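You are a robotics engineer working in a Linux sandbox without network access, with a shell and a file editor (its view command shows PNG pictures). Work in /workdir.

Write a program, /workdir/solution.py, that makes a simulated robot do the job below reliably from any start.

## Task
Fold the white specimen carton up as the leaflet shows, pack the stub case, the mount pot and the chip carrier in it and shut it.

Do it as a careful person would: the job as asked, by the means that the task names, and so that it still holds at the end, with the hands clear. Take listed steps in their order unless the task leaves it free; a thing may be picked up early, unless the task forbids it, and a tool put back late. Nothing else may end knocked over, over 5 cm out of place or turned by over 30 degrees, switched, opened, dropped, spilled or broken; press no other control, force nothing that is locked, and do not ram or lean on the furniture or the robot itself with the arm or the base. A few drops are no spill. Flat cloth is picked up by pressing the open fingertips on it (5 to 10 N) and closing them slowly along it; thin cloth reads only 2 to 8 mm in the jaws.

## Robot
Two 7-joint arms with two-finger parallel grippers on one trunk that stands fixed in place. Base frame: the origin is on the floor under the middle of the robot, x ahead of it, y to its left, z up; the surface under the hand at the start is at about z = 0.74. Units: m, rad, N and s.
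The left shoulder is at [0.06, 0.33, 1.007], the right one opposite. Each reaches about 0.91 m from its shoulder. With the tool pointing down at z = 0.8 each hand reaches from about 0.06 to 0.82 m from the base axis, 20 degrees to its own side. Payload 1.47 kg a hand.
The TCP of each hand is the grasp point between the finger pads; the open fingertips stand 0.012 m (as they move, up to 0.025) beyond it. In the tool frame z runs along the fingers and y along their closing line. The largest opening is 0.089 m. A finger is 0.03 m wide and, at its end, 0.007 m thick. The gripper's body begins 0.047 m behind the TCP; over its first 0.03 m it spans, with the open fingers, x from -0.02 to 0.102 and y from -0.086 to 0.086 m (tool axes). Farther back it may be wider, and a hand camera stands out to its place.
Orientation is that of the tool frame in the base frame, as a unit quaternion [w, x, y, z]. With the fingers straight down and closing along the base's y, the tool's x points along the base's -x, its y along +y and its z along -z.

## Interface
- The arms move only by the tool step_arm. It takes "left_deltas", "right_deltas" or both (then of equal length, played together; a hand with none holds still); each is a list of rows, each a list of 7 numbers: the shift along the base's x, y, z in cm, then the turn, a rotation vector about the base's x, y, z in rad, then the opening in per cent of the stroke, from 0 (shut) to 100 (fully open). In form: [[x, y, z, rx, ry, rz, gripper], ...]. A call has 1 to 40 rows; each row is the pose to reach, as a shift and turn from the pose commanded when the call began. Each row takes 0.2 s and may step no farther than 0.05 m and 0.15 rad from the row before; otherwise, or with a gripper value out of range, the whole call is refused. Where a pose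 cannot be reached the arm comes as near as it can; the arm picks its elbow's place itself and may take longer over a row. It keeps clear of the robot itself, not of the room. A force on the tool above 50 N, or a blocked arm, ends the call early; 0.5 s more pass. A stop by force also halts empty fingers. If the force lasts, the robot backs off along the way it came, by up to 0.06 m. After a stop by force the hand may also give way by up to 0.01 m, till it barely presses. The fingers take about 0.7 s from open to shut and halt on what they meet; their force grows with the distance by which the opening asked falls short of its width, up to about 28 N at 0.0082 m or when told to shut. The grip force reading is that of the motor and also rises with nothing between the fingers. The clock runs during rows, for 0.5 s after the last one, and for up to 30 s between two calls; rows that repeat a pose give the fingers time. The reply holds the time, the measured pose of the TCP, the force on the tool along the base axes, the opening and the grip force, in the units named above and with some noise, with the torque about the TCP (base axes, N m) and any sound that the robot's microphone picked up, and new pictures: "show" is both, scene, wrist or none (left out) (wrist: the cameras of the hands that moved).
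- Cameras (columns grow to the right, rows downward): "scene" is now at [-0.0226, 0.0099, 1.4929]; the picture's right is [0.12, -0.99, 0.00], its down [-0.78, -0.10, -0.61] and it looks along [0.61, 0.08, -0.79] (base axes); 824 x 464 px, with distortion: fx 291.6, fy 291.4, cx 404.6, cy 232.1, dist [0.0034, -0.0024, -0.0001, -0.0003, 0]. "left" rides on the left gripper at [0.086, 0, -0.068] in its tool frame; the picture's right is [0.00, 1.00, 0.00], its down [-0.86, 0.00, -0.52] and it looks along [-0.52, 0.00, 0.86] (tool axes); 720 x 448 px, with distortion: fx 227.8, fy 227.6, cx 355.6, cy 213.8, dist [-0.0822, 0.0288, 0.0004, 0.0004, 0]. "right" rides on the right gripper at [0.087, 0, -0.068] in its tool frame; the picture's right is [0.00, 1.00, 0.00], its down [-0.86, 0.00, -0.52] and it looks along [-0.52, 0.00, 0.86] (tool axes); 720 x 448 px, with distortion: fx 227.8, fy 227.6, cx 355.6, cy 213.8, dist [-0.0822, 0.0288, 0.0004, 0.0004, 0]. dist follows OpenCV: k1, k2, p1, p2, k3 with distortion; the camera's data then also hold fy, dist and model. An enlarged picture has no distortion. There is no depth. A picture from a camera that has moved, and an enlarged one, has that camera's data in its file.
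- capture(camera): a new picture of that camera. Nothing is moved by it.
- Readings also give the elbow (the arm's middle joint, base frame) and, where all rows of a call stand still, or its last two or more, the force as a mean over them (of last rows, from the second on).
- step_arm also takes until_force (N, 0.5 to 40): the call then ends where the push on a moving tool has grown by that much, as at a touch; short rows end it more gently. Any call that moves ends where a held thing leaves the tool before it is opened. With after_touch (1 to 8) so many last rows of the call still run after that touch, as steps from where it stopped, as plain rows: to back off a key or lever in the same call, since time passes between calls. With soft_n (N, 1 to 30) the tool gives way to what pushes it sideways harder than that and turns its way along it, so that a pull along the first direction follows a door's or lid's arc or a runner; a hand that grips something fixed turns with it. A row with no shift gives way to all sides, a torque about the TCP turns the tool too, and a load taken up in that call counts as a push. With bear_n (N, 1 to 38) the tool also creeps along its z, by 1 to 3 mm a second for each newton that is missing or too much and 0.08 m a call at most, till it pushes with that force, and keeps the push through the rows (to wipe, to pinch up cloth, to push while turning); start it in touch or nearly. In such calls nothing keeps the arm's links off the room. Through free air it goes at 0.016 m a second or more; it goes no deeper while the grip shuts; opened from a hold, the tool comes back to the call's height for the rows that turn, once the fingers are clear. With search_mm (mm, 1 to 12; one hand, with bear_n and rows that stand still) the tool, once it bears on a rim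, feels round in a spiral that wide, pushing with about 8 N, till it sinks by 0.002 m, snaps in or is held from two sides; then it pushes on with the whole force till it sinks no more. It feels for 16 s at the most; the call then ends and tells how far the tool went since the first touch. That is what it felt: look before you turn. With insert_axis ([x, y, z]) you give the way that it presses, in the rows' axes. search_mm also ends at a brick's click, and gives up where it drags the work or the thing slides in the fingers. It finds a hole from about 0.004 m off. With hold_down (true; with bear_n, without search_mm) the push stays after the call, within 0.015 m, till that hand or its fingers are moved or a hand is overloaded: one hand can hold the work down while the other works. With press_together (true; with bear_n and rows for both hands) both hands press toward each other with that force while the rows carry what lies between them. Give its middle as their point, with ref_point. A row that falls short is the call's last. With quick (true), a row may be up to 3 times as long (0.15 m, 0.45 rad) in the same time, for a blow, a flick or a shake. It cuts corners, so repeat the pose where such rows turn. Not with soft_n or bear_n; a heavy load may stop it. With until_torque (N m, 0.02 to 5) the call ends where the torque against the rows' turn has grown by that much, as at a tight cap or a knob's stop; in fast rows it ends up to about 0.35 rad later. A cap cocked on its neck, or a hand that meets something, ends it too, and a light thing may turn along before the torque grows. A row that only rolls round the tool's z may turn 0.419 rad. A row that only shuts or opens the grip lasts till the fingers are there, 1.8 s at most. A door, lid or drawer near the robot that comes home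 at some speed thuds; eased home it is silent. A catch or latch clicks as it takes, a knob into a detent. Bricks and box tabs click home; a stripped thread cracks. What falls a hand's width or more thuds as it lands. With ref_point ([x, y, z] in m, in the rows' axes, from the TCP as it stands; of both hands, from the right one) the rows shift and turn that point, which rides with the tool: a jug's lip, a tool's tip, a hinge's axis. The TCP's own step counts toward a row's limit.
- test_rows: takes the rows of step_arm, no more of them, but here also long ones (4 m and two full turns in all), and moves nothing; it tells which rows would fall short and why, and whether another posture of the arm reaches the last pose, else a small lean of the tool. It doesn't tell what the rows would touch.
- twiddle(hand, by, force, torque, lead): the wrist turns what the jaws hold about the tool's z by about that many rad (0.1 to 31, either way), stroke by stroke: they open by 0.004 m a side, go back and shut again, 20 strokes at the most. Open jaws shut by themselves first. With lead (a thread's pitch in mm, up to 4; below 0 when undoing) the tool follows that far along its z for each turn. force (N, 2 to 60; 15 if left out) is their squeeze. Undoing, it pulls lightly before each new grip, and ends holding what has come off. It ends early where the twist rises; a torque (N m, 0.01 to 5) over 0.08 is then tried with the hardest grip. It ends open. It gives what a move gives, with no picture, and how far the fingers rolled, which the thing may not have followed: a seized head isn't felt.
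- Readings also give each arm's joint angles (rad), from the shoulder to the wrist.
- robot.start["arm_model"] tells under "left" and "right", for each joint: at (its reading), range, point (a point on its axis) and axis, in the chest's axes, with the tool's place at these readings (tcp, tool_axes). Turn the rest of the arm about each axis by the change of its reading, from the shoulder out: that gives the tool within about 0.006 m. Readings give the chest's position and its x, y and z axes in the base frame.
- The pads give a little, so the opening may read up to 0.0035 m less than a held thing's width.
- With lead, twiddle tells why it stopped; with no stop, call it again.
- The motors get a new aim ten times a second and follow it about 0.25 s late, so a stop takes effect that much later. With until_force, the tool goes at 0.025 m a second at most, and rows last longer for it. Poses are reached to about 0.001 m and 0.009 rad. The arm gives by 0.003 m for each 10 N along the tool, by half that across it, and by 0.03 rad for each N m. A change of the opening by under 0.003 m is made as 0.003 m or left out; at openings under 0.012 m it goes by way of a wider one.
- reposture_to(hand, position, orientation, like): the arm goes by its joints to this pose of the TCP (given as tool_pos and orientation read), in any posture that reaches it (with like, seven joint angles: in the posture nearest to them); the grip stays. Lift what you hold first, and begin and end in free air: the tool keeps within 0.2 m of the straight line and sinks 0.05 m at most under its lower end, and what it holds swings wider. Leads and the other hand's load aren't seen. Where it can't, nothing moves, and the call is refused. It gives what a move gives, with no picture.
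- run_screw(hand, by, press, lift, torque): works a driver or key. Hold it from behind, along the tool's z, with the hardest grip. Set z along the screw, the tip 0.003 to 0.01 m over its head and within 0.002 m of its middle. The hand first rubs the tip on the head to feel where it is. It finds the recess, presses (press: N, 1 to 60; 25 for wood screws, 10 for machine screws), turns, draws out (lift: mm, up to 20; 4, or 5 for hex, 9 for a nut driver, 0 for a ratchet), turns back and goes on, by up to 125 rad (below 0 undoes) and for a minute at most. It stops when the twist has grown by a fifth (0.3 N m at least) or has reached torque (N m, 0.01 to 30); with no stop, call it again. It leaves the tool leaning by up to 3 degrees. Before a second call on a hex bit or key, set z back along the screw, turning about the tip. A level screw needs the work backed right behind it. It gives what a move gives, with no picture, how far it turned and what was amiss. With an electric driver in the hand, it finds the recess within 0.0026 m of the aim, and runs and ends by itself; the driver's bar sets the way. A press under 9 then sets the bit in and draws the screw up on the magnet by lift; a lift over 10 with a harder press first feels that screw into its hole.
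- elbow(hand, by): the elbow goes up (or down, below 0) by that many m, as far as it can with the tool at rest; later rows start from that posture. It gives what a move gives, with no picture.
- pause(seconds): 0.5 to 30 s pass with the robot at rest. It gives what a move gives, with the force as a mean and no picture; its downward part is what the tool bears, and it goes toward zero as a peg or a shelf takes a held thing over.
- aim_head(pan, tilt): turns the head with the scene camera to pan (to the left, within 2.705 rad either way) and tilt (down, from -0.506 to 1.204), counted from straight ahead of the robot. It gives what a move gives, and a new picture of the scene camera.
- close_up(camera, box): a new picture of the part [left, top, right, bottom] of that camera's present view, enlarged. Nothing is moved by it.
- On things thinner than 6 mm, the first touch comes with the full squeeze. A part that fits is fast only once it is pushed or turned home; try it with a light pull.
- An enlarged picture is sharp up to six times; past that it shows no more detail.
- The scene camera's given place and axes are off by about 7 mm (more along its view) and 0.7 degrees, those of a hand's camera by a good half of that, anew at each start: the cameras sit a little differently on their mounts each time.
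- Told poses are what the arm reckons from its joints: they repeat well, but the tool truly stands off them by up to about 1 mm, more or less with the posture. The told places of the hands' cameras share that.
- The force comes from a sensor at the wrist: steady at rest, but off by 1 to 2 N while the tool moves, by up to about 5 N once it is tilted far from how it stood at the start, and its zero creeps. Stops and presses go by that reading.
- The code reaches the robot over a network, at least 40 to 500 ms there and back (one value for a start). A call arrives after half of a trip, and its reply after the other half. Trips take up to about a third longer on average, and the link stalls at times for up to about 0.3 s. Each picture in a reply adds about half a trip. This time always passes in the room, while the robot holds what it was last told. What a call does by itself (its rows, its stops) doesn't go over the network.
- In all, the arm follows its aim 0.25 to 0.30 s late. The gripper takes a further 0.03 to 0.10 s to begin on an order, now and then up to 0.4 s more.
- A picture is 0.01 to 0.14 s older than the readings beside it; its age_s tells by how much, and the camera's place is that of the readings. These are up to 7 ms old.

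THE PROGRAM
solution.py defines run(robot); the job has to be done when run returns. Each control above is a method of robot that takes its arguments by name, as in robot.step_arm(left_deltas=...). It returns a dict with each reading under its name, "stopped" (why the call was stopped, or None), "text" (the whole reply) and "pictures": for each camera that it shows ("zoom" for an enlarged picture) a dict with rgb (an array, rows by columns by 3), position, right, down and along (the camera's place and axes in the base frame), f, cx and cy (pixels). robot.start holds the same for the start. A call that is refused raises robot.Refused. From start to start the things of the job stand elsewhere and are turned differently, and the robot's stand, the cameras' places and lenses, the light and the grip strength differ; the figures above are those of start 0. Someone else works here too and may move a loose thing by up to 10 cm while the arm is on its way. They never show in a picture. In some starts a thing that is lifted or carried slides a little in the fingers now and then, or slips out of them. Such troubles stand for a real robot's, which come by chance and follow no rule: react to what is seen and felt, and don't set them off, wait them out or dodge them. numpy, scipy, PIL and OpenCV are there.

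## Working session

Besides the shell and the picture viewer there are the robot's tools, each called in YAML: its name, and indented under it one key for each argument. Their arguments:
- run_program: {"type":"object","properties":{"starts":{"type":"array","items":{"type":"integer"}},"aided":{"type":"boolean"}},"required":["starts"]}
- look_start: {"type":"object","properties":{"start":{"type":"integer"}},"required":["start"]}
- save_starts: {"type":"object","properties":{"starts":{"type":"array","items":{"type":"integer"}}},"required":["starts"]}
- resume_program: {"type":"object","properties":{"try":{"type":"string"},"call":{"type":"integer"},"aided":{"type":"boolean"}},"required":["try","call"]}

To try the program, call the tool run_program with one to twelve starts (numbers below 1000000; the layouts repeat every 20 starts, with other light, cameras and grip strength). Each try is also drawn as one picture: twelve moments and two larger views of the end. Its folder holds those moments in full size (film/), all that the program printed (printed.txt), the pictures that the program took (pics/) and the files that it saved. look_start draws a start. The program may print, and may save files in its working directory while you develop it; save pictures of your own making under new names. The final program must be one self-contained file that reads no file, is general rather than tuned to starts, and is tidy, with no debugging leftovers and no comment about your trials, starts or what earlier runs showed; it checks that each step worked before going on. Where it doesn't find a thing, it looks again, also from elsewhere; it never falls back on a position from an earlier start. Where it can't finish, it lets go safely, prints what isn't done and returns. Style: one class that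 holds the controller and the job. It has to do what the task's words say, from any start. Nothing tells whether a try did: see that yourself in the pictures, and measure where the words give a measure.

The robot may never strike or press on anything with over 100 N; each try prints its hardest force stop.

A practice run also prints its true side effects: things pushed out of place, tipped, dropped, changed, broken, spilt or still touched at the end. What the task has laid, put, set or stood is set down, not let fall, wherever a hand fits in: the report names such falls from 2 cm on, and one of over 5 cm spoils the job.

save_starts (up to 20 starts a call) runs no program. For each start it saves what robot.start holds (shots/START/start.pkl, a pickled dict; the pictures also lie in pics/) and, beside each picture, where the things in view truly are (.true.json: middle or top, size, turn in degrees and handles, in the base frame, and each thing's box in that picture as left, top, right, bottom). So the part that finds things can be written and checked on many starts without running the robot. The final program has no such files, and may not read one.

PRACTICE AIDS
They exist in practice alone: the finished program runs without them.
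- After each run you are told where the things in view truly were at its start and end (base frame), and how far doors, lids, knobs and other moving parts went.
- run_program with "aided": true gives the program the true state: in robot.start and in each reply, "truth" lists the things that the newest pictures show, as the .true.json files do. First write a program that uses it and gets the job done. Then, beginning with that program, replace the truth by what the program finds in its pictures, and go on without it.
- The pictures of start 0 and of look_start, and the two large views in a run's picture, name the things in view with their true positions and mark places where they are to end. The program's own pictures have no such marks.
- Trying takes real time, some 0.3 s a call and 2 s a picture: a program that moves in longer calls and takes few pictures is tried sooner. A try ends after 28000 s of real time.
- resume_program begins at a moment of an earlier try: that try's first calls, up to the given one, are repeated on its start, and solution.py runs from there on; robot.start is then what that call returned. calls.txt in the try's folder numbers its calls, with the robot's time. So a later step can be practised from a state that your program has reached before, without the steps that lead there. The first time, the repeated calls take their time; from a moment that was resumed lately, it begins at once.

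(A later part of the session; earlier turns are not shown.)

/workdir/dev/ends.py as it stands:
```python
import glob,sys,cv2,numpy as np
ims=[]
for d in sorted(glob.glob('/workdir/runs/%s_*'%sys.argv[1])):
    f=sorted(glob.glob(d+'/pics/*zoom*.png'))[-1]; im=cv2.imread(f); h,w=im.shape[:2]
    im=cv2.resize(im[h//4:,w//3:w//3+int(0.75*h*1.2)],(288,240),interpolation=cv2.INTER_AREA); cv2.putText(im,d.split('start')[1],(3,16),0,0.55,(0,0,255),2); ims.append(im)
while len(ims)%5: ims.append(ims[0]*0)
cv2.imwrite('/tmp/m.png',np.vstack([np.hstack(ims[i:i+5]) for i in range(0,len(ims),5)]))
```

View /tmp/m.png

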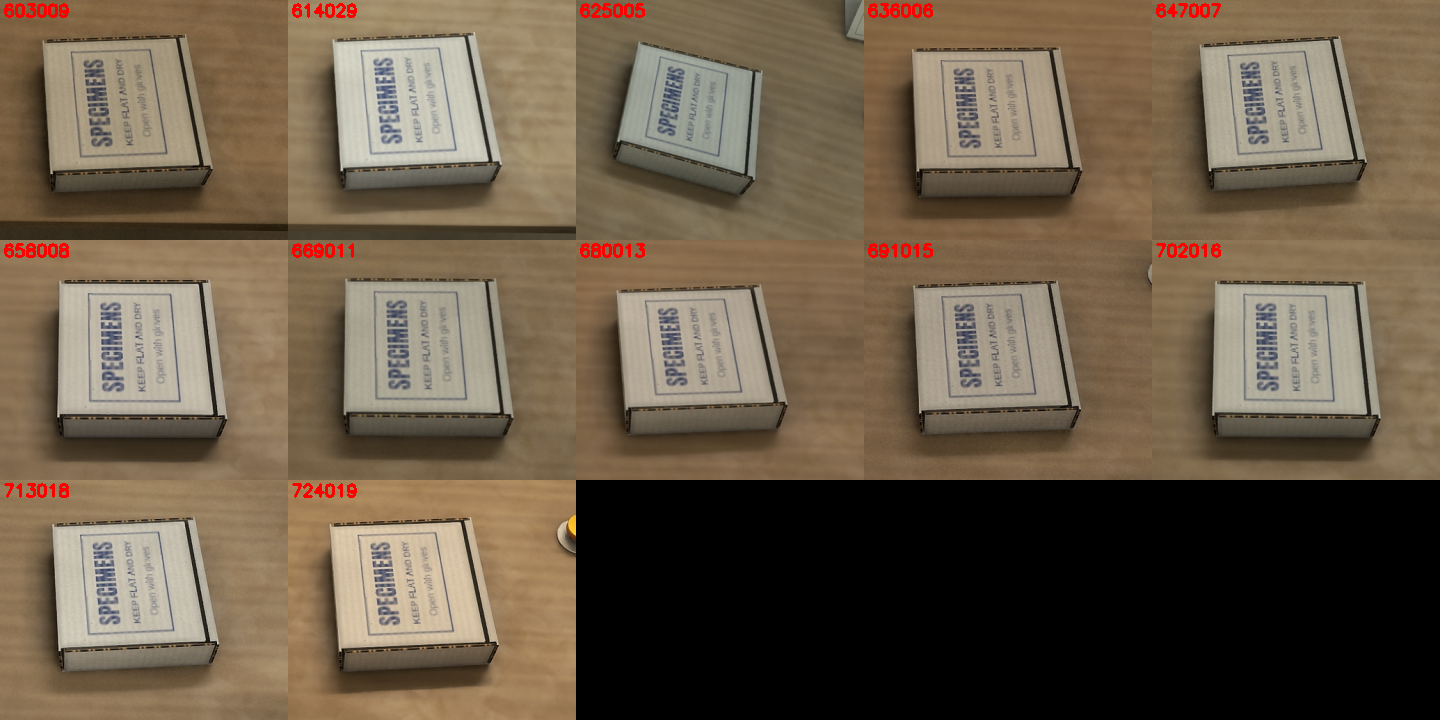

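run_program:
  starts: [735000,746001,757002,768003,779004,790010,801012,812014,823017]

```text
start 735000: the program ran to its end; ended at 741 s after 418 calls; force stops 0; side effects: none; picture: runs/087_start735000/film.png
truly, at the start (base frame, m): white specimen carton middle [0.503, -0.01, 0.741], turned 0.0 degrees; stub case middle [0.767, 0.145, 0.75], turned -102.0 degrees; white specimen carton inside top [0.503, -0.008, 0.743], turned 0.0 degrees; mount pot middle [0.737, -0.027, 0.75], turned -111.0 degrees; chip carrier middle [0.727, -0.148, 0.749], turned 54.0 degrees; white specimen carton left lid wing middle [0.407, 0.199, 0.741], turned to 0.0 degrees (shut 90.0, open 0.0); white specimen carton lid middle [0.503, 0.196, 0.741], turned to 0.0 degrees (shut 90.0, open 0.0); white specimen carton left back ear middle [0.398, 0.095, 0.741], turned to 0.0 degrees (shut 90.0, open 0.0); white specimen carton back wall middle [0.503, 0.096, 0.741], turned to 0.0 degrees (shut 90.0, open 0.0); white specimen carton lid flap middle [0.503, 0.292, 0.741], turned to -0.0 degrees (shut 90.0, open 0.0); white specimen carton left front ear middle [0.398, -0.117, 0.741], turned to -0.0 degrees (shut 90.0, open 0.0); white specimen carton inner wall middle [0.503, -0.17, 0.741], turned to 0.0 degrees (shut 90.0, open 0.0); white specimen carton wall top middle [0.503, -0.143, 0.741], turned to 0.0 degrees (shut 90.0, open 0.0); white specimen carton front wall middle [0.503, -0.116, 0.741], turned to -0.0 degrees (shut 90.0, open 0.0); white specimen carton right lid wing middle [0.598, 0.199, 0.741], turned to 0.0 degrees (shut 90.0, open 0.0); white specimen carton left side middle [0.397, -0.01, 0.741], turned to -0.0 degrees (shut 90.0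, open 0.0)
truly, at the end (base frame, m): white specimen carton middle [0.499, -0.098, 0.741], turned 2.0 degrees; stub case middle [0.465, -0.099, 0.753], turned -87.0 degrees; white specimen carton inside top [0.499, -0.097, 0.743], turned 2.0 degrees; mount pot middle [0.532, -0.066, 0.753], turned -69.0 degrees; chip carrier middle [0.533, -0.122, 0.752], turned 92.0 degrees; white specimen carton wall top middle [0.502, -0.177, 0.789], turned to 91.8 degrees (shut 90.0, open 0.0); white specimen carton front wall middle [0.502, -0.18, 0.766], turned to 89.4 degrees (shut 90.0, open 0.0); white specimen carton inner wall middle [0.502, -0.173, 0.766], turned to 87.4 degrees (shut 90.0, open 0.0); white specimen carton lid flap middle [0.501, -0.169, 0.77], turned to 86.9 degrees (shut 90.0, open 0.0); white specimen carton left side middle [0.417, -0.101, 0.766], turned to 89.4 degrees (shut 90.0, open 0.0); white specimen carton left lid wing middle [0.421, -0.097, 0.771], turned to 88.8 degrees (shut 90.0, open 0.0); white specimen carton right front ear middle [0.554, -0.175, 0.766], turned to 89.6 degrees (shut 90.0, open 0.0); white specimen carton lid middle [0.498, -0.091, 0.789], turned to 92.7 degrees (shut 90.0, open 0.0); white specimen carton left back ear middle [0.441, -0.022, 0.766], turned to 89.4 degrees (shut 90.0, open 0.0); new target middle [0.69, -0.42, 0.759], turned -90.0 degrees; white specimen carton right lid wing middle [0.575, -0.091, 0.771], turned to 90.4 degrees (shut 90.0, open 0.0)
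truly, parts that move: white specimen carton left lid wing turns from 90 (shut) to 0 (open) degrees: 0 at the start, -0.1 to 168.2 on the way, 88.8 at the end; white specimen carton lid turns from 90 (shut) to 0 (open) degrees: 0 at the start, -0.3 to 92.7 on the way, 92.7 at the end; white specimen carton left back ear turns from 90 (shut) to 0 (open) degrees: 0 at the start, -2.4 to 172 on the way, 89.4 at the end; white specimen carton back wall turns from 90 (shut) to 0 (open) degrees: 0 at the start, -1.5 to 90.8 on the way, 87.4 at the end; white specimen carton lid flap turns from 90 (shut) to 0 (open) degrees: -0 at the start, -0 to 136.4 on the way, 86.9 at the end; white specimen carton left front ear turns from 90 (shut) to 0 (open) degrees: -0 at the start, -2.5 to 156.8 on the way, 89.6 at the end; white specimen carton inner wall turns from 90 (shut) to 0 (open) degrees: 0 at the start, 0 to 107.9 on the way, 87.4 at the end; white specimen carton wall top turns from 90 (shut) to 0 (open) degrees: 0 at the start, -0.2 to 91.8 on the way, 91.8 at the end
The carton is packed and shut.

start 746001: the program ran to its end; ended at 746 s after 403 calls; force stops 0; side effects: none; picture: runs/087_start746001/film.png
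truly, at the start (base frame, m): white specimen carton middle [0.428, 0.057, 0.741], turned -11.0 degrees; stub case middle [0.67, 0.15, 0.75], turned 135.0 degrees; white specimen carton inside top [0.428, 0.059, 0.743], turned -11.0 degrees; mount pot middle [0.644, -0.021, 0.75], turned 17.0 degrees; chip carrier middle [0.652, -0.13, 0.749], turned 96.0 degrees; white specimen carton inner wall middle [0.399, -0.1, 0.741], turned to 0.0 degrees (shut 90.0, open 0.0); white specimen carton wall top middle [0.404, -0.074, 0.741], turned to 0.0 degrees (shut 90.0, open 0.0); white specimen carton front wall middle [0.409, -0.047, 0.741], turned to -0.0 degrees (shut 90.0, open 0.0); white specimen carton right front ear middle [0.512, -0.068, 0.741], turned to -0.0 degrees (shut 90.0, open 0.0); white specimen carton lid middle [0.466, 0.26, 0.741], turned to 0.0 degrees (shut 90.0, open 0.0); white specimen carton back wall middle [0.447, 0.161, 0.741], turned to 0.0 degrees (shut 90.0, open 0.0); white specimen carton left lid wing middle [0.373, 0.281, 0.741], turned to 0.0 degrees (shut 90.0, open 0.0); white specimen carton right lid wing middle [0.56, 0.246, 0.741], turned to 0.0 degrees (shut 90.0, open 0.0); white specimen carton lid flap middle [0.483, 0.354, 0.741], turned to -0.0 degrees (shut 90.0, open 0.0); white specimen carton left front ear middle [0.305, -0.029, 0.741], turned to -0.0 degrees (shut 90.0, open 0.0); white specimen carton left back ear middle [0.344, 0.18, 0.741], turned to 0.0 degrees (shut 90.0, open 0.0)
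truly, at the end (base frame, m): white specimen carton middle [0.452, -0.083, 0.741], turned -1.0 degrees; stub case middle [0.419, -0.08, 0.753], turned 90.0 degrees; white specimen carton inside top [0.452, -0.081, 0.743], turned -1.0 degrees; mount pot middle [0.485, -0.053, 0.753], turned 21.0 degrees; chip carrier middle [0.486, -0.109, 0.752], turned 90.0 degrees; white specimen carton left front ear middle [0.398, -0.161, 0.766], turned to 89.6 degrees (shut 90.0, open 0.0); white specimen carton wall top middle [0.451, -0.162, 0.789], turned to 92.2 degrees (shut 90.0, open 0.0); white specimen carton front wall middle [0.451, -0.165, 0.766], turned to 89.4 degrees (shut 90.0, open 0.0); white specimen carton inner wall middle [0.451, -0.158, 0.766], turned to 86.9 degrees (shut 90.0, open 0.0); white specimen carton lid flap middle [0.451, -0.153, 0.767], turned to 86.1 degrees (shut 90.0, open 0.0); new target middle [0.59, -0.42, 0.759], turned -90.0 degrees; white specimen carton right front ear middle [0.503, -0.162, 0.766], turned to 89.6 degrees (shut 90.0, open 0.0); white specimen carton left side middle [0.37, -0.082, 0.766], turned to 89.5 degrees (shut 90.0, open 0.0); white specimen carton left lid wing middle [0.375, -0.078, 0.77], turned to 89.8 degrees (shut 90.0, open 0.0); white specimen carton lid middle [0.452, -0.076, 0.788], turned to 93.6 degrees (shut 90.0, open 0.0); white specimen carton right lid wing middle [0.528, -0.08, 0.77], turned to 90.8 degrees (shut 90.0, open 0.0)
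truly, parts that move: white specimen carton inner wall turns from 90 (shut) to 0 (open) degrees: 0 at the start, 0 to 109.7 on the way, 86.9 at the end; white specimen carton wall top turns from 90 (shut) to 0 (open) degrees: 0 at the start, -0.1 to 92.3 on the way, 92.2 at the end; white specimen carton front wall turns from 90 (shut) to 0 (open) degrees: -0 at the start, -1.4 to 92.4 on the way, 89.4 at the end; white specimen carton right front ear turns from 90 (shut) to 0 (open) degrees: -0 at the start, -2.3 to 157 on the way, 89.6 at the end; white specimen carton lid turns from 90 (shut) to 0 (open) degrees: 0 at the start, -0.4 to 93.6 on the way, 93.6 at the end; white specimen carton back wall turns from 90 (shut) to 0 (open) degrees: 0 at the start, -1.6 to 90.9 on the way, 87.4 at the end; white specimen carton left lid wing turns from 90 (shut) to 0 (open) degrees: 0 at the start, 0 to 169.8 on the way, 89.8 at the end; white specimen carton right lid wing turns from 90 (shut) to 0 (open) degrees: 0 at the start, 0 to 170.4 on the way, 90.8 at the end
The carton is packed and shut.

start 757002: the program ran to its end; ended at 790 s after 424 calls; force stops 0; side effects: none; picture: runs/087_start757002/film.png
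truly, at the start (base frame, m): white specimen carton middle [0.467, 0.082, 0.741], turned 20.0 degrees; stub case middle [0.624, 0.261, 0.75], turned -125.0 degrees; white specimen carton inside top [0.466, 0.084, 0.743], turned 20.0 degrees; mount pot middle [0.663, 0.103, 0.75], turned -49.0 degrees; chip carrier middle [0.632, -0.129, 0.749], turned 92.0 degrees; white specimen carton left front ear middle [0.405, -0.055, 0.741], turned to -0.0 degrees (shut 90.0, open 0.0); white specimen carton inner wall middle [0.522, -0.068, 0.741], turned to 0.0 degrees (shut 90.0, open 0.0); white specimen carton wall top middle [0.512, -0.043, 0.741], turned to 0.0 degrees (shut 90.0, open 0.0); white specimen carton front wall middle [0.503, -0.017, 0.741], turned to -0.0 degrees (shut 90.0, open 0.0); white specimen carton back wall middle [0.43, 0.181, 0.741], turned to 0.0 degrees (shut 90.0, open 0.0); white specimen carton left side middle [0.367, 0.046, 0.741], turned to -0.0 degrees (shut 90.0, open 0.0); white specimen carton lid middle [0.396, 0.276, 0.741], turned to 0.0 degrees (shut 90.0, open 0.0); white specimen carton left back ear middle [0.331, 0.144, 0.741], turned to 0.0 degrees (shut 90.0, open 0.0); white specimen carton right front ear middle [0.603, 0.018, 0.741], turned to -0.0 degrees (shut 90.0, open 0.0); white specimen carton right back ear middle [0.529, 0.217, 0.741], turned to 0.0 degrees (shut 90.0, open 0.0); white specimen carton left lid wing middle [0.305, 0.246, 0.741], turned to 0.0 degrees (shut 90.0, open 0.0)
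truly, at the end (base frame, m): white specimen carton middle [0.458, -0.078, 0.741], turned 2.0 degrees; stub case middle [0.423, -0.076, 0.753], turned -88.0 degrees; white specimen carton inside top [0.458, -0.076, 0.743], turned 2.0 degrees; mount pot middle [0.489, -0.049, 0.753], turned -2.0 degrees; chip carrier middle [0.492, -0.1, 0.752], turned 92.0 degrees; white specimen carton wall top middle [0.461, -0.157, 0.789], turned to 93.7 degrees (shut 90.0, open 0.0); white specimen carton front wall middle [0.461, -0.16, 0.766], turned to 89.4 degrees (shut 90.0, open 0.0); white specimen carton inner wall middle [0.461, -0.153, 0.765], turned to 85.5 degrees (shut 90.0, open 0.0); white specimen carton lid flap middle [0.461, -0.148, 0.767], turned to 86.1 degrees (shut 90.0, open 0.0); new target middle [0.59, -0.37, 0.759], turned -90.0 degrees; white specimen carton right front ear middle [0.513, -0.154, 0.766], turned to 89.6 degrees (shut 90.0, open 0.0); white specimen carton left side middle [0.376, -0.082, 0.766], turned to 89.6 degrees (shut 90.0, open 0.0); white specimen carton left lid wing middle [0.38, -0.077, 0.77], turned to 89.0 degrees (shut 90.0, open 0.0); white specimen carton lid middle [0.457, -0.071, 0.788], turned to 93.6 degrees (shut 90.0, open 0.0); white specimen carton right lid wing middle [0.534, -0.07, 0.77], turned to 90.6 degrees (shut 90.0, open 0.0); white specimen carton right side middle [0.539, -0.075, 0.766], turned to 89.6 degrees (shut 90.0, open 0.0)
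truly, parts that move: white specimen carton left front ear turns from 90 (shut) to 0 (open) degrees: -0 at the start, -1.7 to 157 on the way, 89.6 at the end; white specimen carton inner wall turns from 90 (shut) to 0 (open) degrees: 0 at the start, 0 to 107.3 on the way, 85.5 at the end; white specimen carton wall top turns from 90 (shut) to 0 (open) degrees: 0 at the start, -0.1 to 97.8 on the way, 93.7 at the end; white specimen carton front wall turns from 90 (shut) to 0 (open) degrees: -0 at the start, -1.9 to 90.6 on the way, 89.4 at the end; white specimen carton back wall turns from 90 (shut) to 0 (open) degrees: 0 at the start, -1.3 to 90.9 on the way, 87.4 at the end; white specimen carton left side turns from 90 (shut) to 0 (open) degrees: -0 at the start, -0 to 135.3 on the way, 89.6 at the end; white specimen carton lid turns from 90 (shut) to 0 (open) degrees: 0 at the start, -0.3 to 93.6 on the way, 93.6 at the end; white specimen carton left back ear turns from 90 (shut) to 0 (open) degrees: 0 at the start, -1.7 to 172 on the way, 89.4 at the end
pack the stub case: the stub case has slipped out
The carton is packed and shut.

start 768003: the program ran to its end; ended at 733 s after 424 calls; force stops 0; side effects: none; picture: runs/087_start768003/film.png
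truly, at the start (base frame, m): white specimen carton middle [0.518, -0.119, 0.741], turned 33.0 degrees; stub case middle [0.626, 0.115, 0.75], turned 6.0 degrees; white specimen carton inside top [0.517, -0.118, 0.743], turned 33.0 degrees; mount pot middle [0.694, 0.001, 0.75], turned -157.0 degrees; chip carrier middle [0.739, -0.104, 0.749], turned 53.0 degrees; white specimen carton right lid wing middle [0.484, 0.108, 0.741], turned to 0.0 degrees (shut 90.0, open 0.0); white specimen carton lid flap middle [0.354, 0.134, 0.741], turned to 0.0 degrees (shut 90.0, open 0.0); white specimen carton lid middle [0.406, 0.054, 0.741], turned to 0.0 degrees (shut 90.0, open 0.0); white specimen carton left side middle [0.429, -0.177, 0.741], turned to 0.0 degrees (shut 90.0, open 0.0); white specimen carton left front ear middle [0.488, -0.267, 0.741], turned to -0.0 degrees (shut 90.0, open 0.0); white specimen carton right back ear middle [0.549, 0.026, 0.741], turned to 0.0 degrees (shut 90.0, open 0.0); white specimen carton left lid wing middle [0.324, 0.004, 0.741], turned to 0.0 degrees (shut 90.0, open 0.0); white specimen carton left back ear middle [0.372, -0.089, 0.741], turned to 0.0 degrees (shut 90.0, open 0.0); white specimen carton back wall middle [0.46, -0.031, 0.741], turned to 0.0 degrees (shut 90.0, open 0.0); white specimen carton front wall middle [0.576, -0.208, 0.741], turned to -0.0 degrees (shut 90.0, open 0.0); white specimen carton wall top middle [0.59, -0.231, 0.741], turned to 0.0 degrees (shut 90.0, open 0.0)
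truly, at the end (base frame, m): white specimen carton middle [0.45, -0.066, 0.741], turned 4.0 degrees; stub case middle [0.416, -0.067, 0.753], turned 94.0 degrees; white specimen carton inside top [0.45, -0.065, 0.743], turned 4.0 degrees; mount pot middle [0.482, -0.037, 0.753], turned -163.0 degrees; chip carrier middle [0.484, -0.087, 0.752], turned 3.0 degrees; white specimen carton wall top middle [0.455, -0.145, 0.789], turned to 93.6 degrees (shut 90.0, open 0.0); white specimen carton front wall middle [0.455, -0.148, 0.766], turned to 89.4 degrees (shut 90.0, open 0.0); white specimen carton lid flap middle [0.455, -0.136, 0.772], turned to 87.5 degrees (shut 90.0, open 0.0); white specimen carton inner wall middle [0.455, -0.141, 0.765], turned to 85.6 degrees (shut 90.0, open 0.0); white specimen carton right front ear middle [0.507, -0.141, 0.766], turned to 89.6 degrees (shut 90.0, open 0.0); white specimen carton left side middle [0.369, -0.072, 0.766], turned to 89.6 degrees (shut 90.0, open 0.0); white specimen carton left lid wing middle [0.372, -0.067, 0.772], turned to 88.1 degrees (shut 90.0, open 0.0); white specimen carton lid middle [0.45, -0.059, 0.79], turned to 92.0 degrees (shut 90.0, open 0.0); new target middle [0.64, -0.47, 0.759], turned -90.0 degrees; white specimen carton right lid wing middle [0.527, -0.058, 0.772], turned to 89.9 degrees (shut 90.0, open 0.0); white specimen carton left back ear middle [0.391, 0.009, 0.766], turned to 89.4 degrees (shut 90.0, open 0.0)
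truly, parts that move: white specimen carton right lid wing turns from 90 (shut) to 0 (open) degrees: 0 at the start, 0 to 171.4 on the way, 89.9 at the end; white specimen carton lid flap turns from 90 (shut) to 0 (open) degrees: 0 at the start, 0 to 135.1 on the way, 87.5 at the end; white specimen carton lid turns from 90 (shut) to 0 (open) degrees: 0 at the start, -0.3 to 92 on the way, 92 at the end; white specimen carton left side turns from 90 (shut) to 0 (open) degrees: 0 at the start, 0 to 134.7 on the way, 89.6 at the end; white specimen carton left front ear turns from 90 (shut) to 0 (open) degrees: -0 at the start, -1.1 to 157.5 on the way, 89.6 at the end; white specimen carton right back ear turns from 90 (shut) to 0 (open) degrees: 0 at the start, -4.5 to 172 on the way, 89.4 at the end; white specimen carton left lid wing turns from 90 (shut) to 0 (open) degrees: 0 at the start, -0.1 to 166.8 on the way, 88.1 at the end; white specimen carton left back ear turns from 90 (shut) to 0 (open) degrees: 0 at the start, -1.1 to 172 on the way, 89.4 at the end
The carton is packed and shut.

start 779004: the program ran to its end; ended at 702 s after 403 calls; force stops 0; side effects: none; picture: runs/087_start779004/film.png
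truly, at the start (base frame, m): white specimen carton middle [0.44, -0.132, 0.741], turned 3.0 degrees; stub case middle [0.576, 0.205, 0.75], turned -9.0 degrees; white specimen carton inside top [0.44, -0.13, 0.743], turned 3.0 degrees; mount pot middle [0.594, -0.085, 0.75], turned -149.0 degrees; chip carrier middle [0.62, -0.192, 0.749], turned -98.0 degrees; white specimen carton lid middle [0.43, 0.074, 0.741], turned to 0.0 degrees (shut 90.0, open 0.0); white specimen carton right lid wing middle [0.525, 0.082, 0.741], turned to 0.0 degrees (shut 90.0, open 0.0); white specimen carton lid flap middle [0.425, 0.17, 0.741], turned to -0.0 degrees (shut 90.0, open 0.0); white specimen carton back wall middle [0.435, -0.026, 0.741], turned to 0.0 degrees (shut 90.0, open 0.0); white specimen carton left lid wing middle [0.334, 0.073, 0.741], turned to 0.0 degrees (shut 90.0, open 0.0); new target middle [0.54, -0.42, 0.759], turned -90.0 degrees; white specimen carton right back ear middle [0.54, -0.021, 0.741], turned to 0.0 degrees (shut 90.0, open 0.0); white specimen carton right front ear middle [0.551, -0.234, 0.741], turned to -0.0 degrees (shut 90.0, open 0.0); white specimen carton inner wall middle [0.448, -0.292, 0.741], turned to 0.0 degrees (shut 90.0, open 0.0); white specimen carton left back ear middle [0.33, -0.032, 0.741], turned to 0.0 degrees (shut 90.0, open 0.0); white specimen carton wall top middle [0.447, -0.265, 0.741], turned to 0.0 degrees (shut 90.0, open 0.0)
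truly, at the end (base frame, m): white specimen carton middle [0.416, -0.116, 0.741], turned 1.0 degrees; stub case middle [0.382, -0.116, 0.753], turned 92.0 degrees; white specimen carton inside top [0.416, -0.114, 0.743], turned 1.0 degrees; mount pot middle [0.448, -0.086, 0.753], turned 132.0 degrees; chip carrier middle [0.45, -0.14, 0.752], turned -179.0 degrees; white specimen carton wall top middle [0.418, -0.195, 0.789], turned to 93.8 degrees (shut 90.0, open 0.0); white specimen carton front wall middle [0.418, -0.198, 0.766], turned to 89.4 degrees (shut 90.0, open 0.0); white specimen carton inner wall middle [0.418, -0.191, 0.765], turned to 85.3 degrees (shut 90.0, open 0.0); white specimen carton lid flap middle [0.418, -0.186, 0.769], turned to 86.8 degrees (shut 90.0, open 0.0); new target middle [0.54, -0.42, 0.759], turned -90.0 degrees; white specimen carton right front ear middle [0.47, -0.193, 0.766], turned to 89.6 degrees (shut 90.0, open 0.0); white specimen carton left side middle [0.335, -0.118, 0.766], turned to 89.7 degrees (shut 90.0, open 0.0); white specimen carton left lid wing middle [0.339, -0.114, 0.771], turned to 91.2 degrees (shut 90.0, open 0.0); white specimen carton lid middle [0.416, -0.109, 0.789], turned to 92.8 degrees (shut 90.0, open 0.0); white specimen carton right lid wing middle [0.493, -0.11, 0.771], turned to 90.6 degrees (shut 90.0, open 0.0); white specimen carton right side middle [0.498, -0.114, 0.766], turned to 89.7 degrees (shut 90.0, open 0.0)
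truly, parts that move: white specimen carton lid turns from 90 (shut) to 0 (open) degrees: 0 at the start, -0.3 to 92.8 on the way, 92.8 at the end; white specimen carton right lid wing turns from 90 (shut) to 0 (open) degrees: 0 at the start, 0 to 171.3 on the way, 90.6 at the end; white specimen carton lid flap turns from 90 (shut) to 0 (open) degrees: -0 at the start, -0 to 137.2 on the way, 86.8 at the end; white specimen carton back wall turns from 90 (shut) to 0 (open) degrees: 0 at the start, -1.6 to 90.8 on the way, 87.4 at the end; white specimen carton left lid wing turns from 90 (shut) to 0 (open) degrees: 0 at the start, 0 to 172 on the way, 91.2 at the end; white specimen carton right back ear turns from 90 (shut) to 0 (open) degrees: 0 at the start, -4.6 to 172 on the way, 89.4 at the end; white specimen carton right front ear turns from 90 (shut) to 0 (open) degrees: -0 at the start, -4.6 to 156.3 on the way, 89.6 at the end; white specimen carton inner wall turns from 90 (shut) to 0 (open) degrees: 0 at the start, -0.6 to 107.7 on the way, 85.3 at the end
The carton is packed and shut.

start 790010: the program ran to its end; ended at 733 s after 419 calls; force stops 0; side effects: none; picture: runs/087_start790010/film.png
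truly, at the start (base frame, m): white specimen carton middle [0.463, 0.0, 0.741], turned 25.0 degrees; stub case middle [0.66, -0.088, 0.75], turned -97.0 degrees; white specimen carton inside top [0.462, 0.001, 0.743], turned 25.0 degrees; mount pot middle [0.738, 0.072, 0.75], turned 153.0 degrees; chip carrier middle [0.745, -0.081, 0.749], turned -150.0 degrees; white specimen carton left front ear middle [0.412, -0.142, 0.741], turned to -0.0 degrees (shut 90.0, open 0.0); white specimen carton wall top middle [0.519, -0.121, 0.741], turned to 0.0 degrees (shut 90.0, open 0.0); white specimen carton inner wall middle [0.53, -0.146, 0.741], turned to 0.0 degrees (shut 90.0, open 0.0); white specimen carton front wall middle [0.507, -0.096, 0.741], turned to -0.0 degrees (shut 90.0, open 0.0); white specimen carton left side middle [0.367, -0.045, 0.741], turned to -0.0 degrees (shut 90.0, open 0.0); white specimen carton back wall middle [0.419, 0.096, 0.741], turned to 0.0 degrees (shut 90.0, open 0.0); white specimen carton lid middle [0.377, 0.187, 0.741], turned to 0.0 degrees (shut 90.0, open 0.0); white specimen carton right lid wing middle [0.462, 0.23, 0.741], turned to 0.0 degrees (shut 90.0, open 0.0); white specimen carton right back ear middle [0.515, 0.139, 0.741], turned to 0.0 degrees (shut 90.0, open 0.0); white specimen carton right front ear middle [0.604, -0.054, 0.741], turned to -0.0 degrees (shut 90.0, open 0.0); white specimen carton left lid wing middle [0.289, 0.15, 0.741], turned to 0.0 degrees (shut 90.0, open 0.0)
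truly, at the end (base frame, m): white specimen carton middle [0.456, -0.099, 0.741], turned 4.0 degrees; stub case middle [0.422, -0.097, 0.753], turned -87.0 degrees; white specimen carton inside top [0.456, -0.097, 0.743], turned 4.0 degrees; mount pot middle [0.488, -0.067, 0.753], turned -119.0 degrees; chip carrier middle [0.491, -0.124, 0.752], turned -86.0 degrees; white specimen carton wall top middle [0.461, -0.177, 0.789], turned to 92.9 degrees (shut 90.0, open 0.0); white specimen carton front wall middle [0.461, -0.18, 0.766], turned to 89.4 degrees (shut 90.0, open 0.0); white specimen carton inner wall middle [0.461, -0.173, 0.765], turned to 86.3 degrees (shut 90.0, open 0.0); white specimen carton lid flap middle [0.461, -0.169, 0.768], turned to 86.4 degrees (shut 90.0, open 0.0); white specimen carton right front ear middle [0.514, -0.174, 0.766], turned to 89.6 degrees (shut 90.0, open 0.0); white specimen carton left side middle [0.375, -0.104, 0.766], turned to 89.6 degrees (shut 90.0, open 0.0); white specimen carton left lid wing middle [0.379, -0.099, 0.77], turned to 90.7 degrees (shut 90.0, open 0.0); white specimen carton lid middle [0.456, -0.092, 0.789], turned to 93.2 degrees (shut 90.0, open 0.0); new target middle [0.64, -0.37, 0.759], turned -90.0 degrees; white specimen carton right lid wing middle [0.532, -0.09, 0.77], turned to 91.5 degrees (shut 90.0, open 0.0); white specimen carton right side middle [0.538, -0.093, 0.766], turned to 89.6 degrees (shut 90.0, open 0.0)
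truly, parts that move: white specimen carton left front ear turns from 90 (shut) to 0 (open) degrees: -0 at the start, -0.9 to 156.3 on the way, 89.6 at the end; white specimen carton wall top turns from 90 (shut) to 0 (open) degrees: 0 at the start, -0.2 to 98 on the way, 92.9 at the end; white specimen carton inner wall turns from 90 (shut) to 0 (open) degrees: 0 at the start, 0 to 109.6 on the way, 86.3 at the end; white specimen carton front wall turns from 90 (shut) to 0 (open) degrees: -0 at the start, -4 to 94.8 on the way, 89.4 at the end; white specimen carton left side turns from 90 (shut) to 0 (open) degrees: -0 at the start, -0 to 134.5 on the way, 89.6 at the end; white specimen carton back wall turns from 90 (shut) to 0 (open) degrees: 0 at the start, -1.6 to 90.8 on the way, 87.4 at the end; white specimen carton lid turns from 90 (shut) to 0 (open) degrees: 0 at the start, -0.1 to 93.2 on the way, 93.2 at the end; white specimen carton right lid wing turns from 90 (shut) to 0 (open) degrees: 0 at the start, 0 to 172 on the way, 91.5 at the end
The carton is packed and shut.

start 801012: the program ran to its end; ended at 862 s after 456 calls; force stops 0; side effects: none; picture: runs/087_start801012/film.png
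truly, at the start (base frame, m): white specimen carton middle [0.556, -0.089, 0.741], turned 9.0 degrees; stub case middle [0.758, 0.096, 0.75], turned -9.0 degrees; white specimen carton inside top [0.555, -0.087, 0.743], turned 9.0 degrees; mount pot middle [0.733, -0.07, 0.75], turned -20.0 degrees; chip carrier middle [0.752, 0.028, 0.749], turned 171.0 degrees; white specimen carton left lid wing middle [0.428, 0.102, 0.741], turned to 0.0 degrees (shut 90.0, open 0.0); white specimen carton lid middle [0.522, 0.114, 0.741], turned to 0.0 degrees (shut 90.0, open 0.0); white specimen carton inner wall middle [0.581, -0.247, 0.741], turned to 0.0 degrees (shut 90.0, open 0.0); white specimen carton lid flap middle [0.507, 0.209, 0.741], turned to 0.0 degrees (shut 90.0, open 0.0); white specimen carton wall top middle [0.577, -0.221, 0.741], turned to 0.0 degrees (shut 90.0, open 0.0); white specimen carton left back ear middle [0.435, -0.002, 0.741], turned to 0.0 degrees (shut 90.0, open 0.0); white specimen carton left front ear middle [0.469, -0.212, 0.741], turned to -0.0 degrees (shut 90.0, open 0.0); white specimen carton front wall middle [0.573, -0.194, 0.741], turned to -0.0 degrees (shut 90.0, open 0.0); white specimen carton back wall middle [0.539, 0.015, 0.741], turned to 0.0 degrees (shut 90.0, open 0.0); white specimen carton right lid wing middle [0.616, 0.133, 0.741], turned to 0.0 degrees (shut 90.0, open 0.0); new target middle [0.69, -0.42, 0.759], turned -90.0 degrees
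truly, at the end (base frame, m): white specimen carton middle [0.499, -0.098, 0.741], turned 3.0 degrees; stub case middle [0.464, -0.099, 0.753], turned 93.0 degrees; white specimen carton inside top [0.499, -0.097, 0.743], turned 3.0 degrees; mount pot middle [0.53, -0.065, 0.753], turned -27.0 degrees; chip carrier middle [0.535, -0.125, 0.752], turned -87.0 degrees; white specimen carton wall top middle [0.503, -0.177, 0.789], turned to 93.1 degrees (shut 90.0, open 0.0); white specimen carton front wall middle [0.503, -0.18, 0.766], turned to 89.4 degrees (shut 90.0, open 0.0); white specimen carton inner wall middle [0.503, -0.173, 0.765], turned to 86.1 degrees (shut 90.0, open 0.0); white specimen carton lid flap middle [0.502, -0.168, 0.769], turned to 86.6 degrees (shut 90.0, open 0.0); white specimen carton left side middle [0.417, -0.103, 0.766], turned to 89.6 degrees (shut 90.0, open 0.0); white specimen carton left lid wing middle [0.421, -0.098, 0.77], turned to 89.3 degrees (shut 90.0, open 0.0); white specimen carton right front ear middle [0.555, -0.174, 0.766], turned to 89.6 degrees (shut 90.0, open 0.0); white specimen carton lid middle [0.498, -0.091, 0.789], turned to 93.0 degrees (shut 90.0, open 0.0); white specimen carton left back ear middle [0.44, -0.023, 0.766], turned to 89.5 degrees (shut 90.0, open 0.0); new target middle [0.69, -0.42, 0.759], turned -90.0 degrees; white specimen carton right lid wing middle [0.575, -0.09, 0.77], turned to 92.0 degrees (shut 90.0, open 0.0)
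truly, parts that move: white specimen carton left lid wing turns from 90 (shut) to 0 (open) degrees: 0 at the start, -0.1 to 168.8 on the way, 89.3 at the end; white specimen carton lid turns from 90 (shut) to 0 (open) degrees: 0 at the start, -0.3 to 93 on the way, 93 at the end; white specimen carton inner wall turns from 90 (shut) to 0 (open) degrees: 0 at the start, 0 to 109.6 on the way, 86.1 at the end; white specimen carton lid flap turns from 90 (shut) to 0 (open) degrees: 0 at the start, 0 to 137.8 on the way, 86.6 at the end; white specimen carton wall top turns from 90 (shut) to 0 (open) degrees: 0 at the start, -0.1 to 98.2 on the way, 93.1 at the end; white specimen carton left back ear turns from 90 (shut) to 0 (open) degrees: 0 at the start, -1.4 to 172 on the way, 89.5 at the end; white specimen carton left front ear turns from 90 (shut) to 0 (open) degrees: -0 at the start, -1.4 to 157.7 on the way, 89.6 at the end; white specimen carton front wall turns from 90 (shut) to 0 (open) degrees: -0 at the start, -1.5 to 90.8 on the way, 89.4 at the end
pack the mount pot: the mount pot has slipped out
The carton is packed and shut.

start 812014: the program ran to its end; ended at 775 s after 447 calls; force stops 0; side effects: none; picture: runs/087_start812014/film.png
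truly, at the start (base frame, m): white specimen carton middle [0.551, 0.079, 0.741], turned 15.0 degrees; stub case middle [0.76, 0.095, 0.75], turned 41.0 degrees; white specimen carton inside top [0.55, 0.081, 0.743], turned 15.0 degrees; mount pot middle [0.724, 0.186, 0.75], turned 68.0 degrees; chip carrier middle [0.682, -0.188, 0.749], turned 178.0 degrees; white specimen carton left lid wing middle [0.403, 0.256, 0.741], turned to 0.0 degrees (shut 90.0, open 0.0); white specimen carton left front ear middle [0.477, -0.052, 0.741], turned to -0.0 degrees (shut 90.0, open 0.0); white specimen carton left back ear middle [0.421, 0.153, 0.741], turned to 0.0 degrees (shut 90.0, open 0.0); white specimen carton lid middle [0.496, 0.278, 0.741], turned to 0.0 degrees (shut 90.0, open 0.0); white specimen carton back wall middle [0.522, 0.181, 0.741], turned to 0.0 degrees (shut 90.0, open 0.0); white specimen carton inner wall middle [0.593, -0.075, 0.741], turned to 0.0 degrees (shut 90.0, open 0.0); white specimen carton wall top middle [0.586, -0.049, 0.741], turned to 0.0 degrees (shut 90.0, open 0.0); white specimen carton front wall middle [0.579, -0.023, 0.741], turned to -0.0 degrees (shut 90.0, open 0.0); white specimen carton left side middle [0.449, 0.051, 0.741], turned to -0.0 degrees (shut 90.0, open 0.0); white specimen carton lid flap middle [0.47, 0.371, 0.741], turned to -0.0 degrees (shut 90.0, open 0.0); white specimen carton right lid wing middle [0.587, 0.307, 0.741], turned to 0.0 degrees (shut 90.0, open 0.0)
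truly, at the end (base frame, m): white specimen carton middle [0.499, -0.089, 0.741], turned 3.0 degrees; stub case middle [0.463, -0.092, 0.753], turned 93.0 degrees; white specimen carton inside top [0.499, -0.088, 0.743], turned 3.0 degrees; mount pot middle [0.53, -0.06, 0.753], turned 61.0 degrees; chip carrier middle [0.533, -0.114, 0.752], turned -178.0 degrees; white specimen carton wall top middle [0.503, -0.168, 0.789], turned to 93.4 degrees (shut 90.0, open 0.0); white specimen carton front wall middle [0.503, -0.171, 0.766], turned to 89.4 degrees (shut 90.0, open 0.0); white specimen carton inner wall middle [0.503, -0.164, 0.765], turned to 85.8 degrees (shut 90.0, open 0.0); white specimen carton lid flap middle [0.502, -0.16, 0.768], turned to 86.6 degrees (shut 90.0, open 0.0); white specimen carton left side middle [0.417, -0.094, 0.766], turned to 89.7 degrees (shut 90.0, open 0.0); white specimen carton left lid wing middle [0.422, -0.089, 0.77], turned to 90.5 degrees (shut 90.0, open 0.0); white specimen carton right front ear middle [0.555, -0.165, 0.766], turned to 89.6 degrees (shut 90.0, open 0.0); white specimen carton lid middle [0.498, -0.082, 0.789], turned to 93.0 degrees (shut 90.0, open 0.0); new target middle [0.69, -0.42, 0.759], turned -90.0 degrees; white specimen carton left back ear middle [0.44, -0.014, 0.766], turned to 90.5 degrees (shut 90.0, open 0.0); white specimen carton right lid wing middle [0.575, -0.081, 0.77], turned to 90.6 degrees (shut 90.0, open 0.0)
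truly, parts that move: white specimen carton left lid wing turns from 90 (shut) to 0 (open) degrees: 0 at the start, -0.1 to 171.3 on the way, 90.5 at the end; white specimen carton left front ear turns from 90 (shut) to 0 (open) degrees: -0 at the start, -1.6 to 156.7 on the way, 89.6 at the end; white specimen carton left back ear turns from 90 (shut) to 0 (open) degrees: 0 at the start, -1.5 to 172 on the way, 90.5 at the end; white specimen carton lid turns from 90 (shut) to 0 (open) degrees: 0 at the start, -0.3 to 93 on the way, 93 at the end; white specimen carton back wall turns from 90 (shut) to 0 (open) degrees: 0 at the start, -1.5 to 90.9 on the way, 87.5 at the end; white specimen carton inner wall turns from 90 (shut) to 0 (open) degrees: 0 at the start, 0 to 107.6 on the way, 85.8 at the end; white specimen carton wall top turns from 90 (shut) to 0 (open) degrees: 0 at the start, -0.1 to 98 on the way, 93.4 at the end; white specimen carton front wall turns from 90 (shut) to 0 (open) degrees: -0 at the start, -3.9 to 91.4 on the way, 89.4 at the end
The carton is packed and shut.

start 823017: the program ran to its end; ended at 850 s after 426 calls; force stops 0; side effects: none; picture: runs/087_start823017/film.png
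truly, at the start (base frame, m): white specimen carton middle [0.55, -0.048, 0.741], turned 7.0 degrees; stub case middle [0.736, 0.12, 0.75], turned -154.0 degrees; white specimen carton inside top [0.55, -0.046, 0.743], turned 7.0 degrees; mount pot middle [0.735, 0.031, 0.75], turned -167.0 degrees; chip carrier middle [0.762, -0.096, 0.749], turned 130.0 degrees; white specimen carton left front ear middle [0.459, -0.168, 0.741], turned to -0.0 degrees (shut 90.0, open 0.0); white specimen carton left side middle [0.446, -0.061, 0.741], turned to -0.0 degrees (shut 90.0, open 0.0); white specimen carton front wall middle [0.564, -0.153, 0.741], turned to -0.0 degrees (shut 90.0, open 0.0); white specimen carton wall top middle [0.567, -0.18, 0.741], turned to 0.0 degrees (shut 90.0, open 0.0); white specimen carton inner wall middle [0.571, -0.207, 0.741], turned to 0.0 degrees (shut 90.0, open 0.0); white specimen carton left lid wing middle [0.429, 0.148, 0.741], turned to 0.0 degrees (shut 90.0, open 0.0); white specimen carton lid flap middle [0.512, 0.252, 0.741], turned to -0.0 degrees (shut 90.0, open 0.0); white specimen carton lid middle [0.525, 0.157, 0.741], turned to 0.0 degrees (shut 90.0, open 0.0); white specimen carton left back ear middle [0.433, 0.043, 0.741], turned to 0.0 degrees (shut 90.0, open 0.0); white specimen carton back wall middle [0.537, 0.057, 0.741], turned to 0.0 degrees (shut 90.0, open 0.0); white specimen carton right front ear middle [0.669, -0.141, 0.741], turned to -0.0 degrees (shut 90.0, open 0.0)
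truly, at the end (base frame, m): white specimen carton middle [0.502, -0.096, 0.741], turned 3.0 degrees; stub case middle [0.468, -0.097, 0.753], turned -87.0 degrees; white specimen carton inside top [0.502, -0.094, 0.743], turned 3.0 degrees; mount pot middle [0.535, -0.067, 0.753], turned 171.0 degrees; chip carrier middle [0.536, -0.121, 0.752], turned -177.0 degrees; white specimen carton left front ear middle [0.454, -0.177, 0.766], turned to 89.6 degrees (shut 90.0, open 0.0); white specimen carton wall top middle [0.506, -0.175, 0.789], turned to 91.5 degrees (shut 90.0, open 0.0); white specimen carton front wall middle [0.506, -0.178, 0.766], turned to 89.4 degrees (shut 90.0, open 0.0); white specimen carton lid flap middle [0.506, -0.166, 0.771], turned to 87.3 degrees (shut 90.0, open 0.0); white specimen carton inner wall middle [0.506, -0.171, 0.766], turned to 87.6 degrees (shut 90.0, open 0.0); white specimen carton left side middle [0.42, -0.101, 0.766], turned to 89.4 degrees (shut 90.0, open 0.0); white specimen carton left lid wing middle [0.425, -0.096, 0.771], turned to 88.8 degrees (shut 90.0, open 0.0); white specimen carton right front ear middle [0.559, -0.172, 0.766], turned to 89.6 degrees (shut 90.0, open 0.0); white specimen carton lid middle [0.502, -0.089, 0.79], turned to 92.3 degrees (shut 90.0, open 0.0); new target middle [0.69, -0.42, 0.759], turned -90.0 degrees; white specimen carton left back ear middle [0.443, -0.021, 0.766], turned to 90.0 degrees (shut 90.0, open 0.0)
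truly, parts that move: white specimen carton left front ear turns from 90 (shut) to 0 (open) degrees: -0 at the start, -2.2 to 156.6 on the way, 89.6 at the end; white specimen carton left side turns from 90 (shut) to 0 (open) degrees: -0 at the start, -0 to 135.7 on the way, 89.4 at the end; white specimen carton front wall turns from 90 (shut) to 0 (open) degrees: -0 at the start, -2.1 to 95.5 on the way, 89.4 at the end; white specimen carton wall top turns from 90 (shut) to 0 (open) degrees: 0 at the start, -0.2 to 92.5 on the way, 91.5 at the end; white specimen carton inner wall turns from 90 (shut) to 0 (open) degrees: 0 at the start, 0 to 121.6 on the way, 87.6 at the end; white specimen carton left lid wing turns from 90 (shut) to 0 (open) degrees: 0 at the start, -0.1 to 166.8 on the way, 88.8 at the end; white specimen carton lid flap turns from 90 (shut) to 0 (open) degrees: -0 at the start, -0 to 137.8 on the way, 87.3 at the end; white specimen carton lid turns from 90 (shut) to 0 (open) degrees: 0 at the start, -0.2 to 92.3 on the way, 92.3 at the end
The carton is packed and shut.
```

```bash
cd /workdir && cmp solution.py dev/final_086.py && echo same && wc -l solution.py && python3 -m py_compile solution.py && echo compiled && grep -nE "open\(|np\.load|pickle|imwrite|truth|\.save\(" solution.py; grep -nE "^class |^def |^import |^from " solution.py; python3 dev/ends.py 087; ls -d runs/087_*
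```

```text
same
1293 solution.py
compiled
6:from contextlib import suppress
7:from itertools import product
9:import cv2
10:import numpy as np
11:from scipy.optimize import least_squares
12:from scipy.spatial.transform import Rotation
28:def mirrored(half):
32:def rim(outline):
109:def turn(axis, degrees):
113:def point(xy, z=0.0):
117:def sincos(degrees):
121:def tool(camera, lean=(0, 0)):
127:class CartonJob:
1292:def run(robot):
runs/087_start735000
runs/087_start746001
runs/087_start757002
runs/087_start768003
runs/087_start779004
runs/087_start790010
runs/087_start801012
runs/087_start812014
runs/087_start823017
```

View /tmp/m.png

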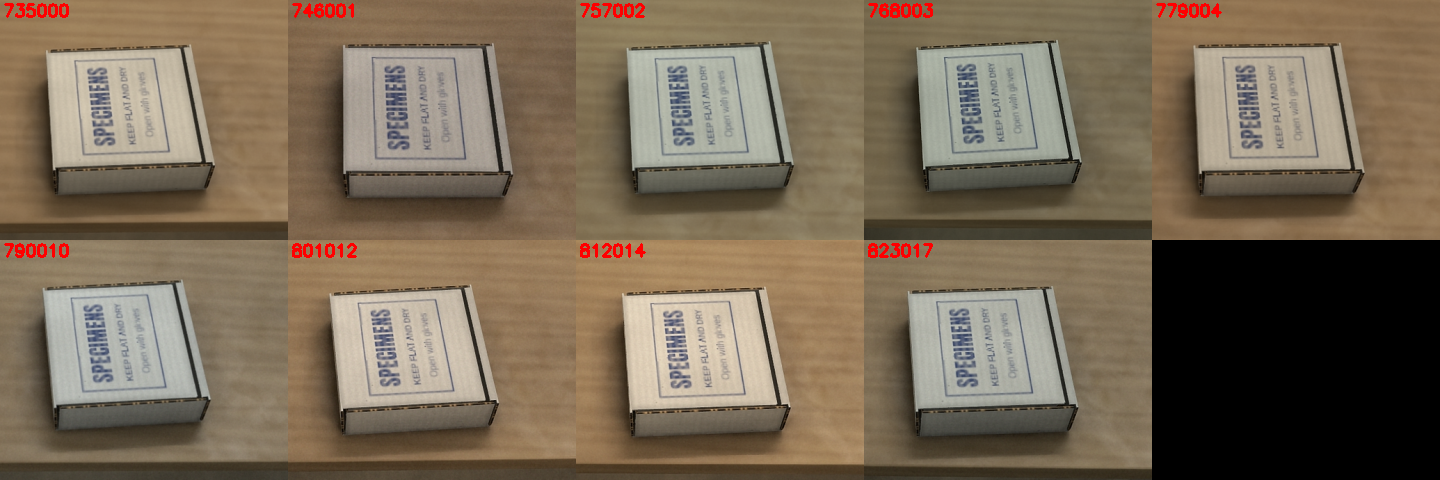

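```bash
cd /workdir && for d in runs/086_* runs/087_*; do echo "== $d"; tail -n 6 $d/printed.txt; done
```

```text
== runs/086_start603009
The carton is packed and shut.
== runs/086_start614029
The carton is packed and shut.
== runs/086_start625005
The carton is packed and shut.
== runs/086_start636006
The carton is packed and shut.
== runs/086_start647007
The carton is packed and shut.
== runs/086_start658008
The carton is packed and shut.
== runs/086_start669011
The carton is packed and shut.
== runs/086_start680013
The carton is packed and shut.
== runs/086_start691015
The carton is packed and shut.
== runs/086_start702016
The carton is packed and shut.
== runs/086_start713018
The carton is packed and shut.
== runs/086_start724019
The carton is packed and shut.
== runs/087_start735000
The carton is packed and shut.
== runs/087_start746001
The carton is packed and shut.
== runs/087_start757002
pack the stub case: the stub case has slipped out
The carton is packed and shut.
== runs/087_start768003
The carton is packed and shut.
== runs/087_start779004
The carton is packed and shut.
== runs/087_start790010
The carton is packed and shut.
== runs/087_start801012
pack the mount pot: the mount pot has slipped out
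The carton is packed and shut.
== runs/087_start812014
The carton is packed and shut.
== runs/087_start823017
The carton is packed and shut.
```

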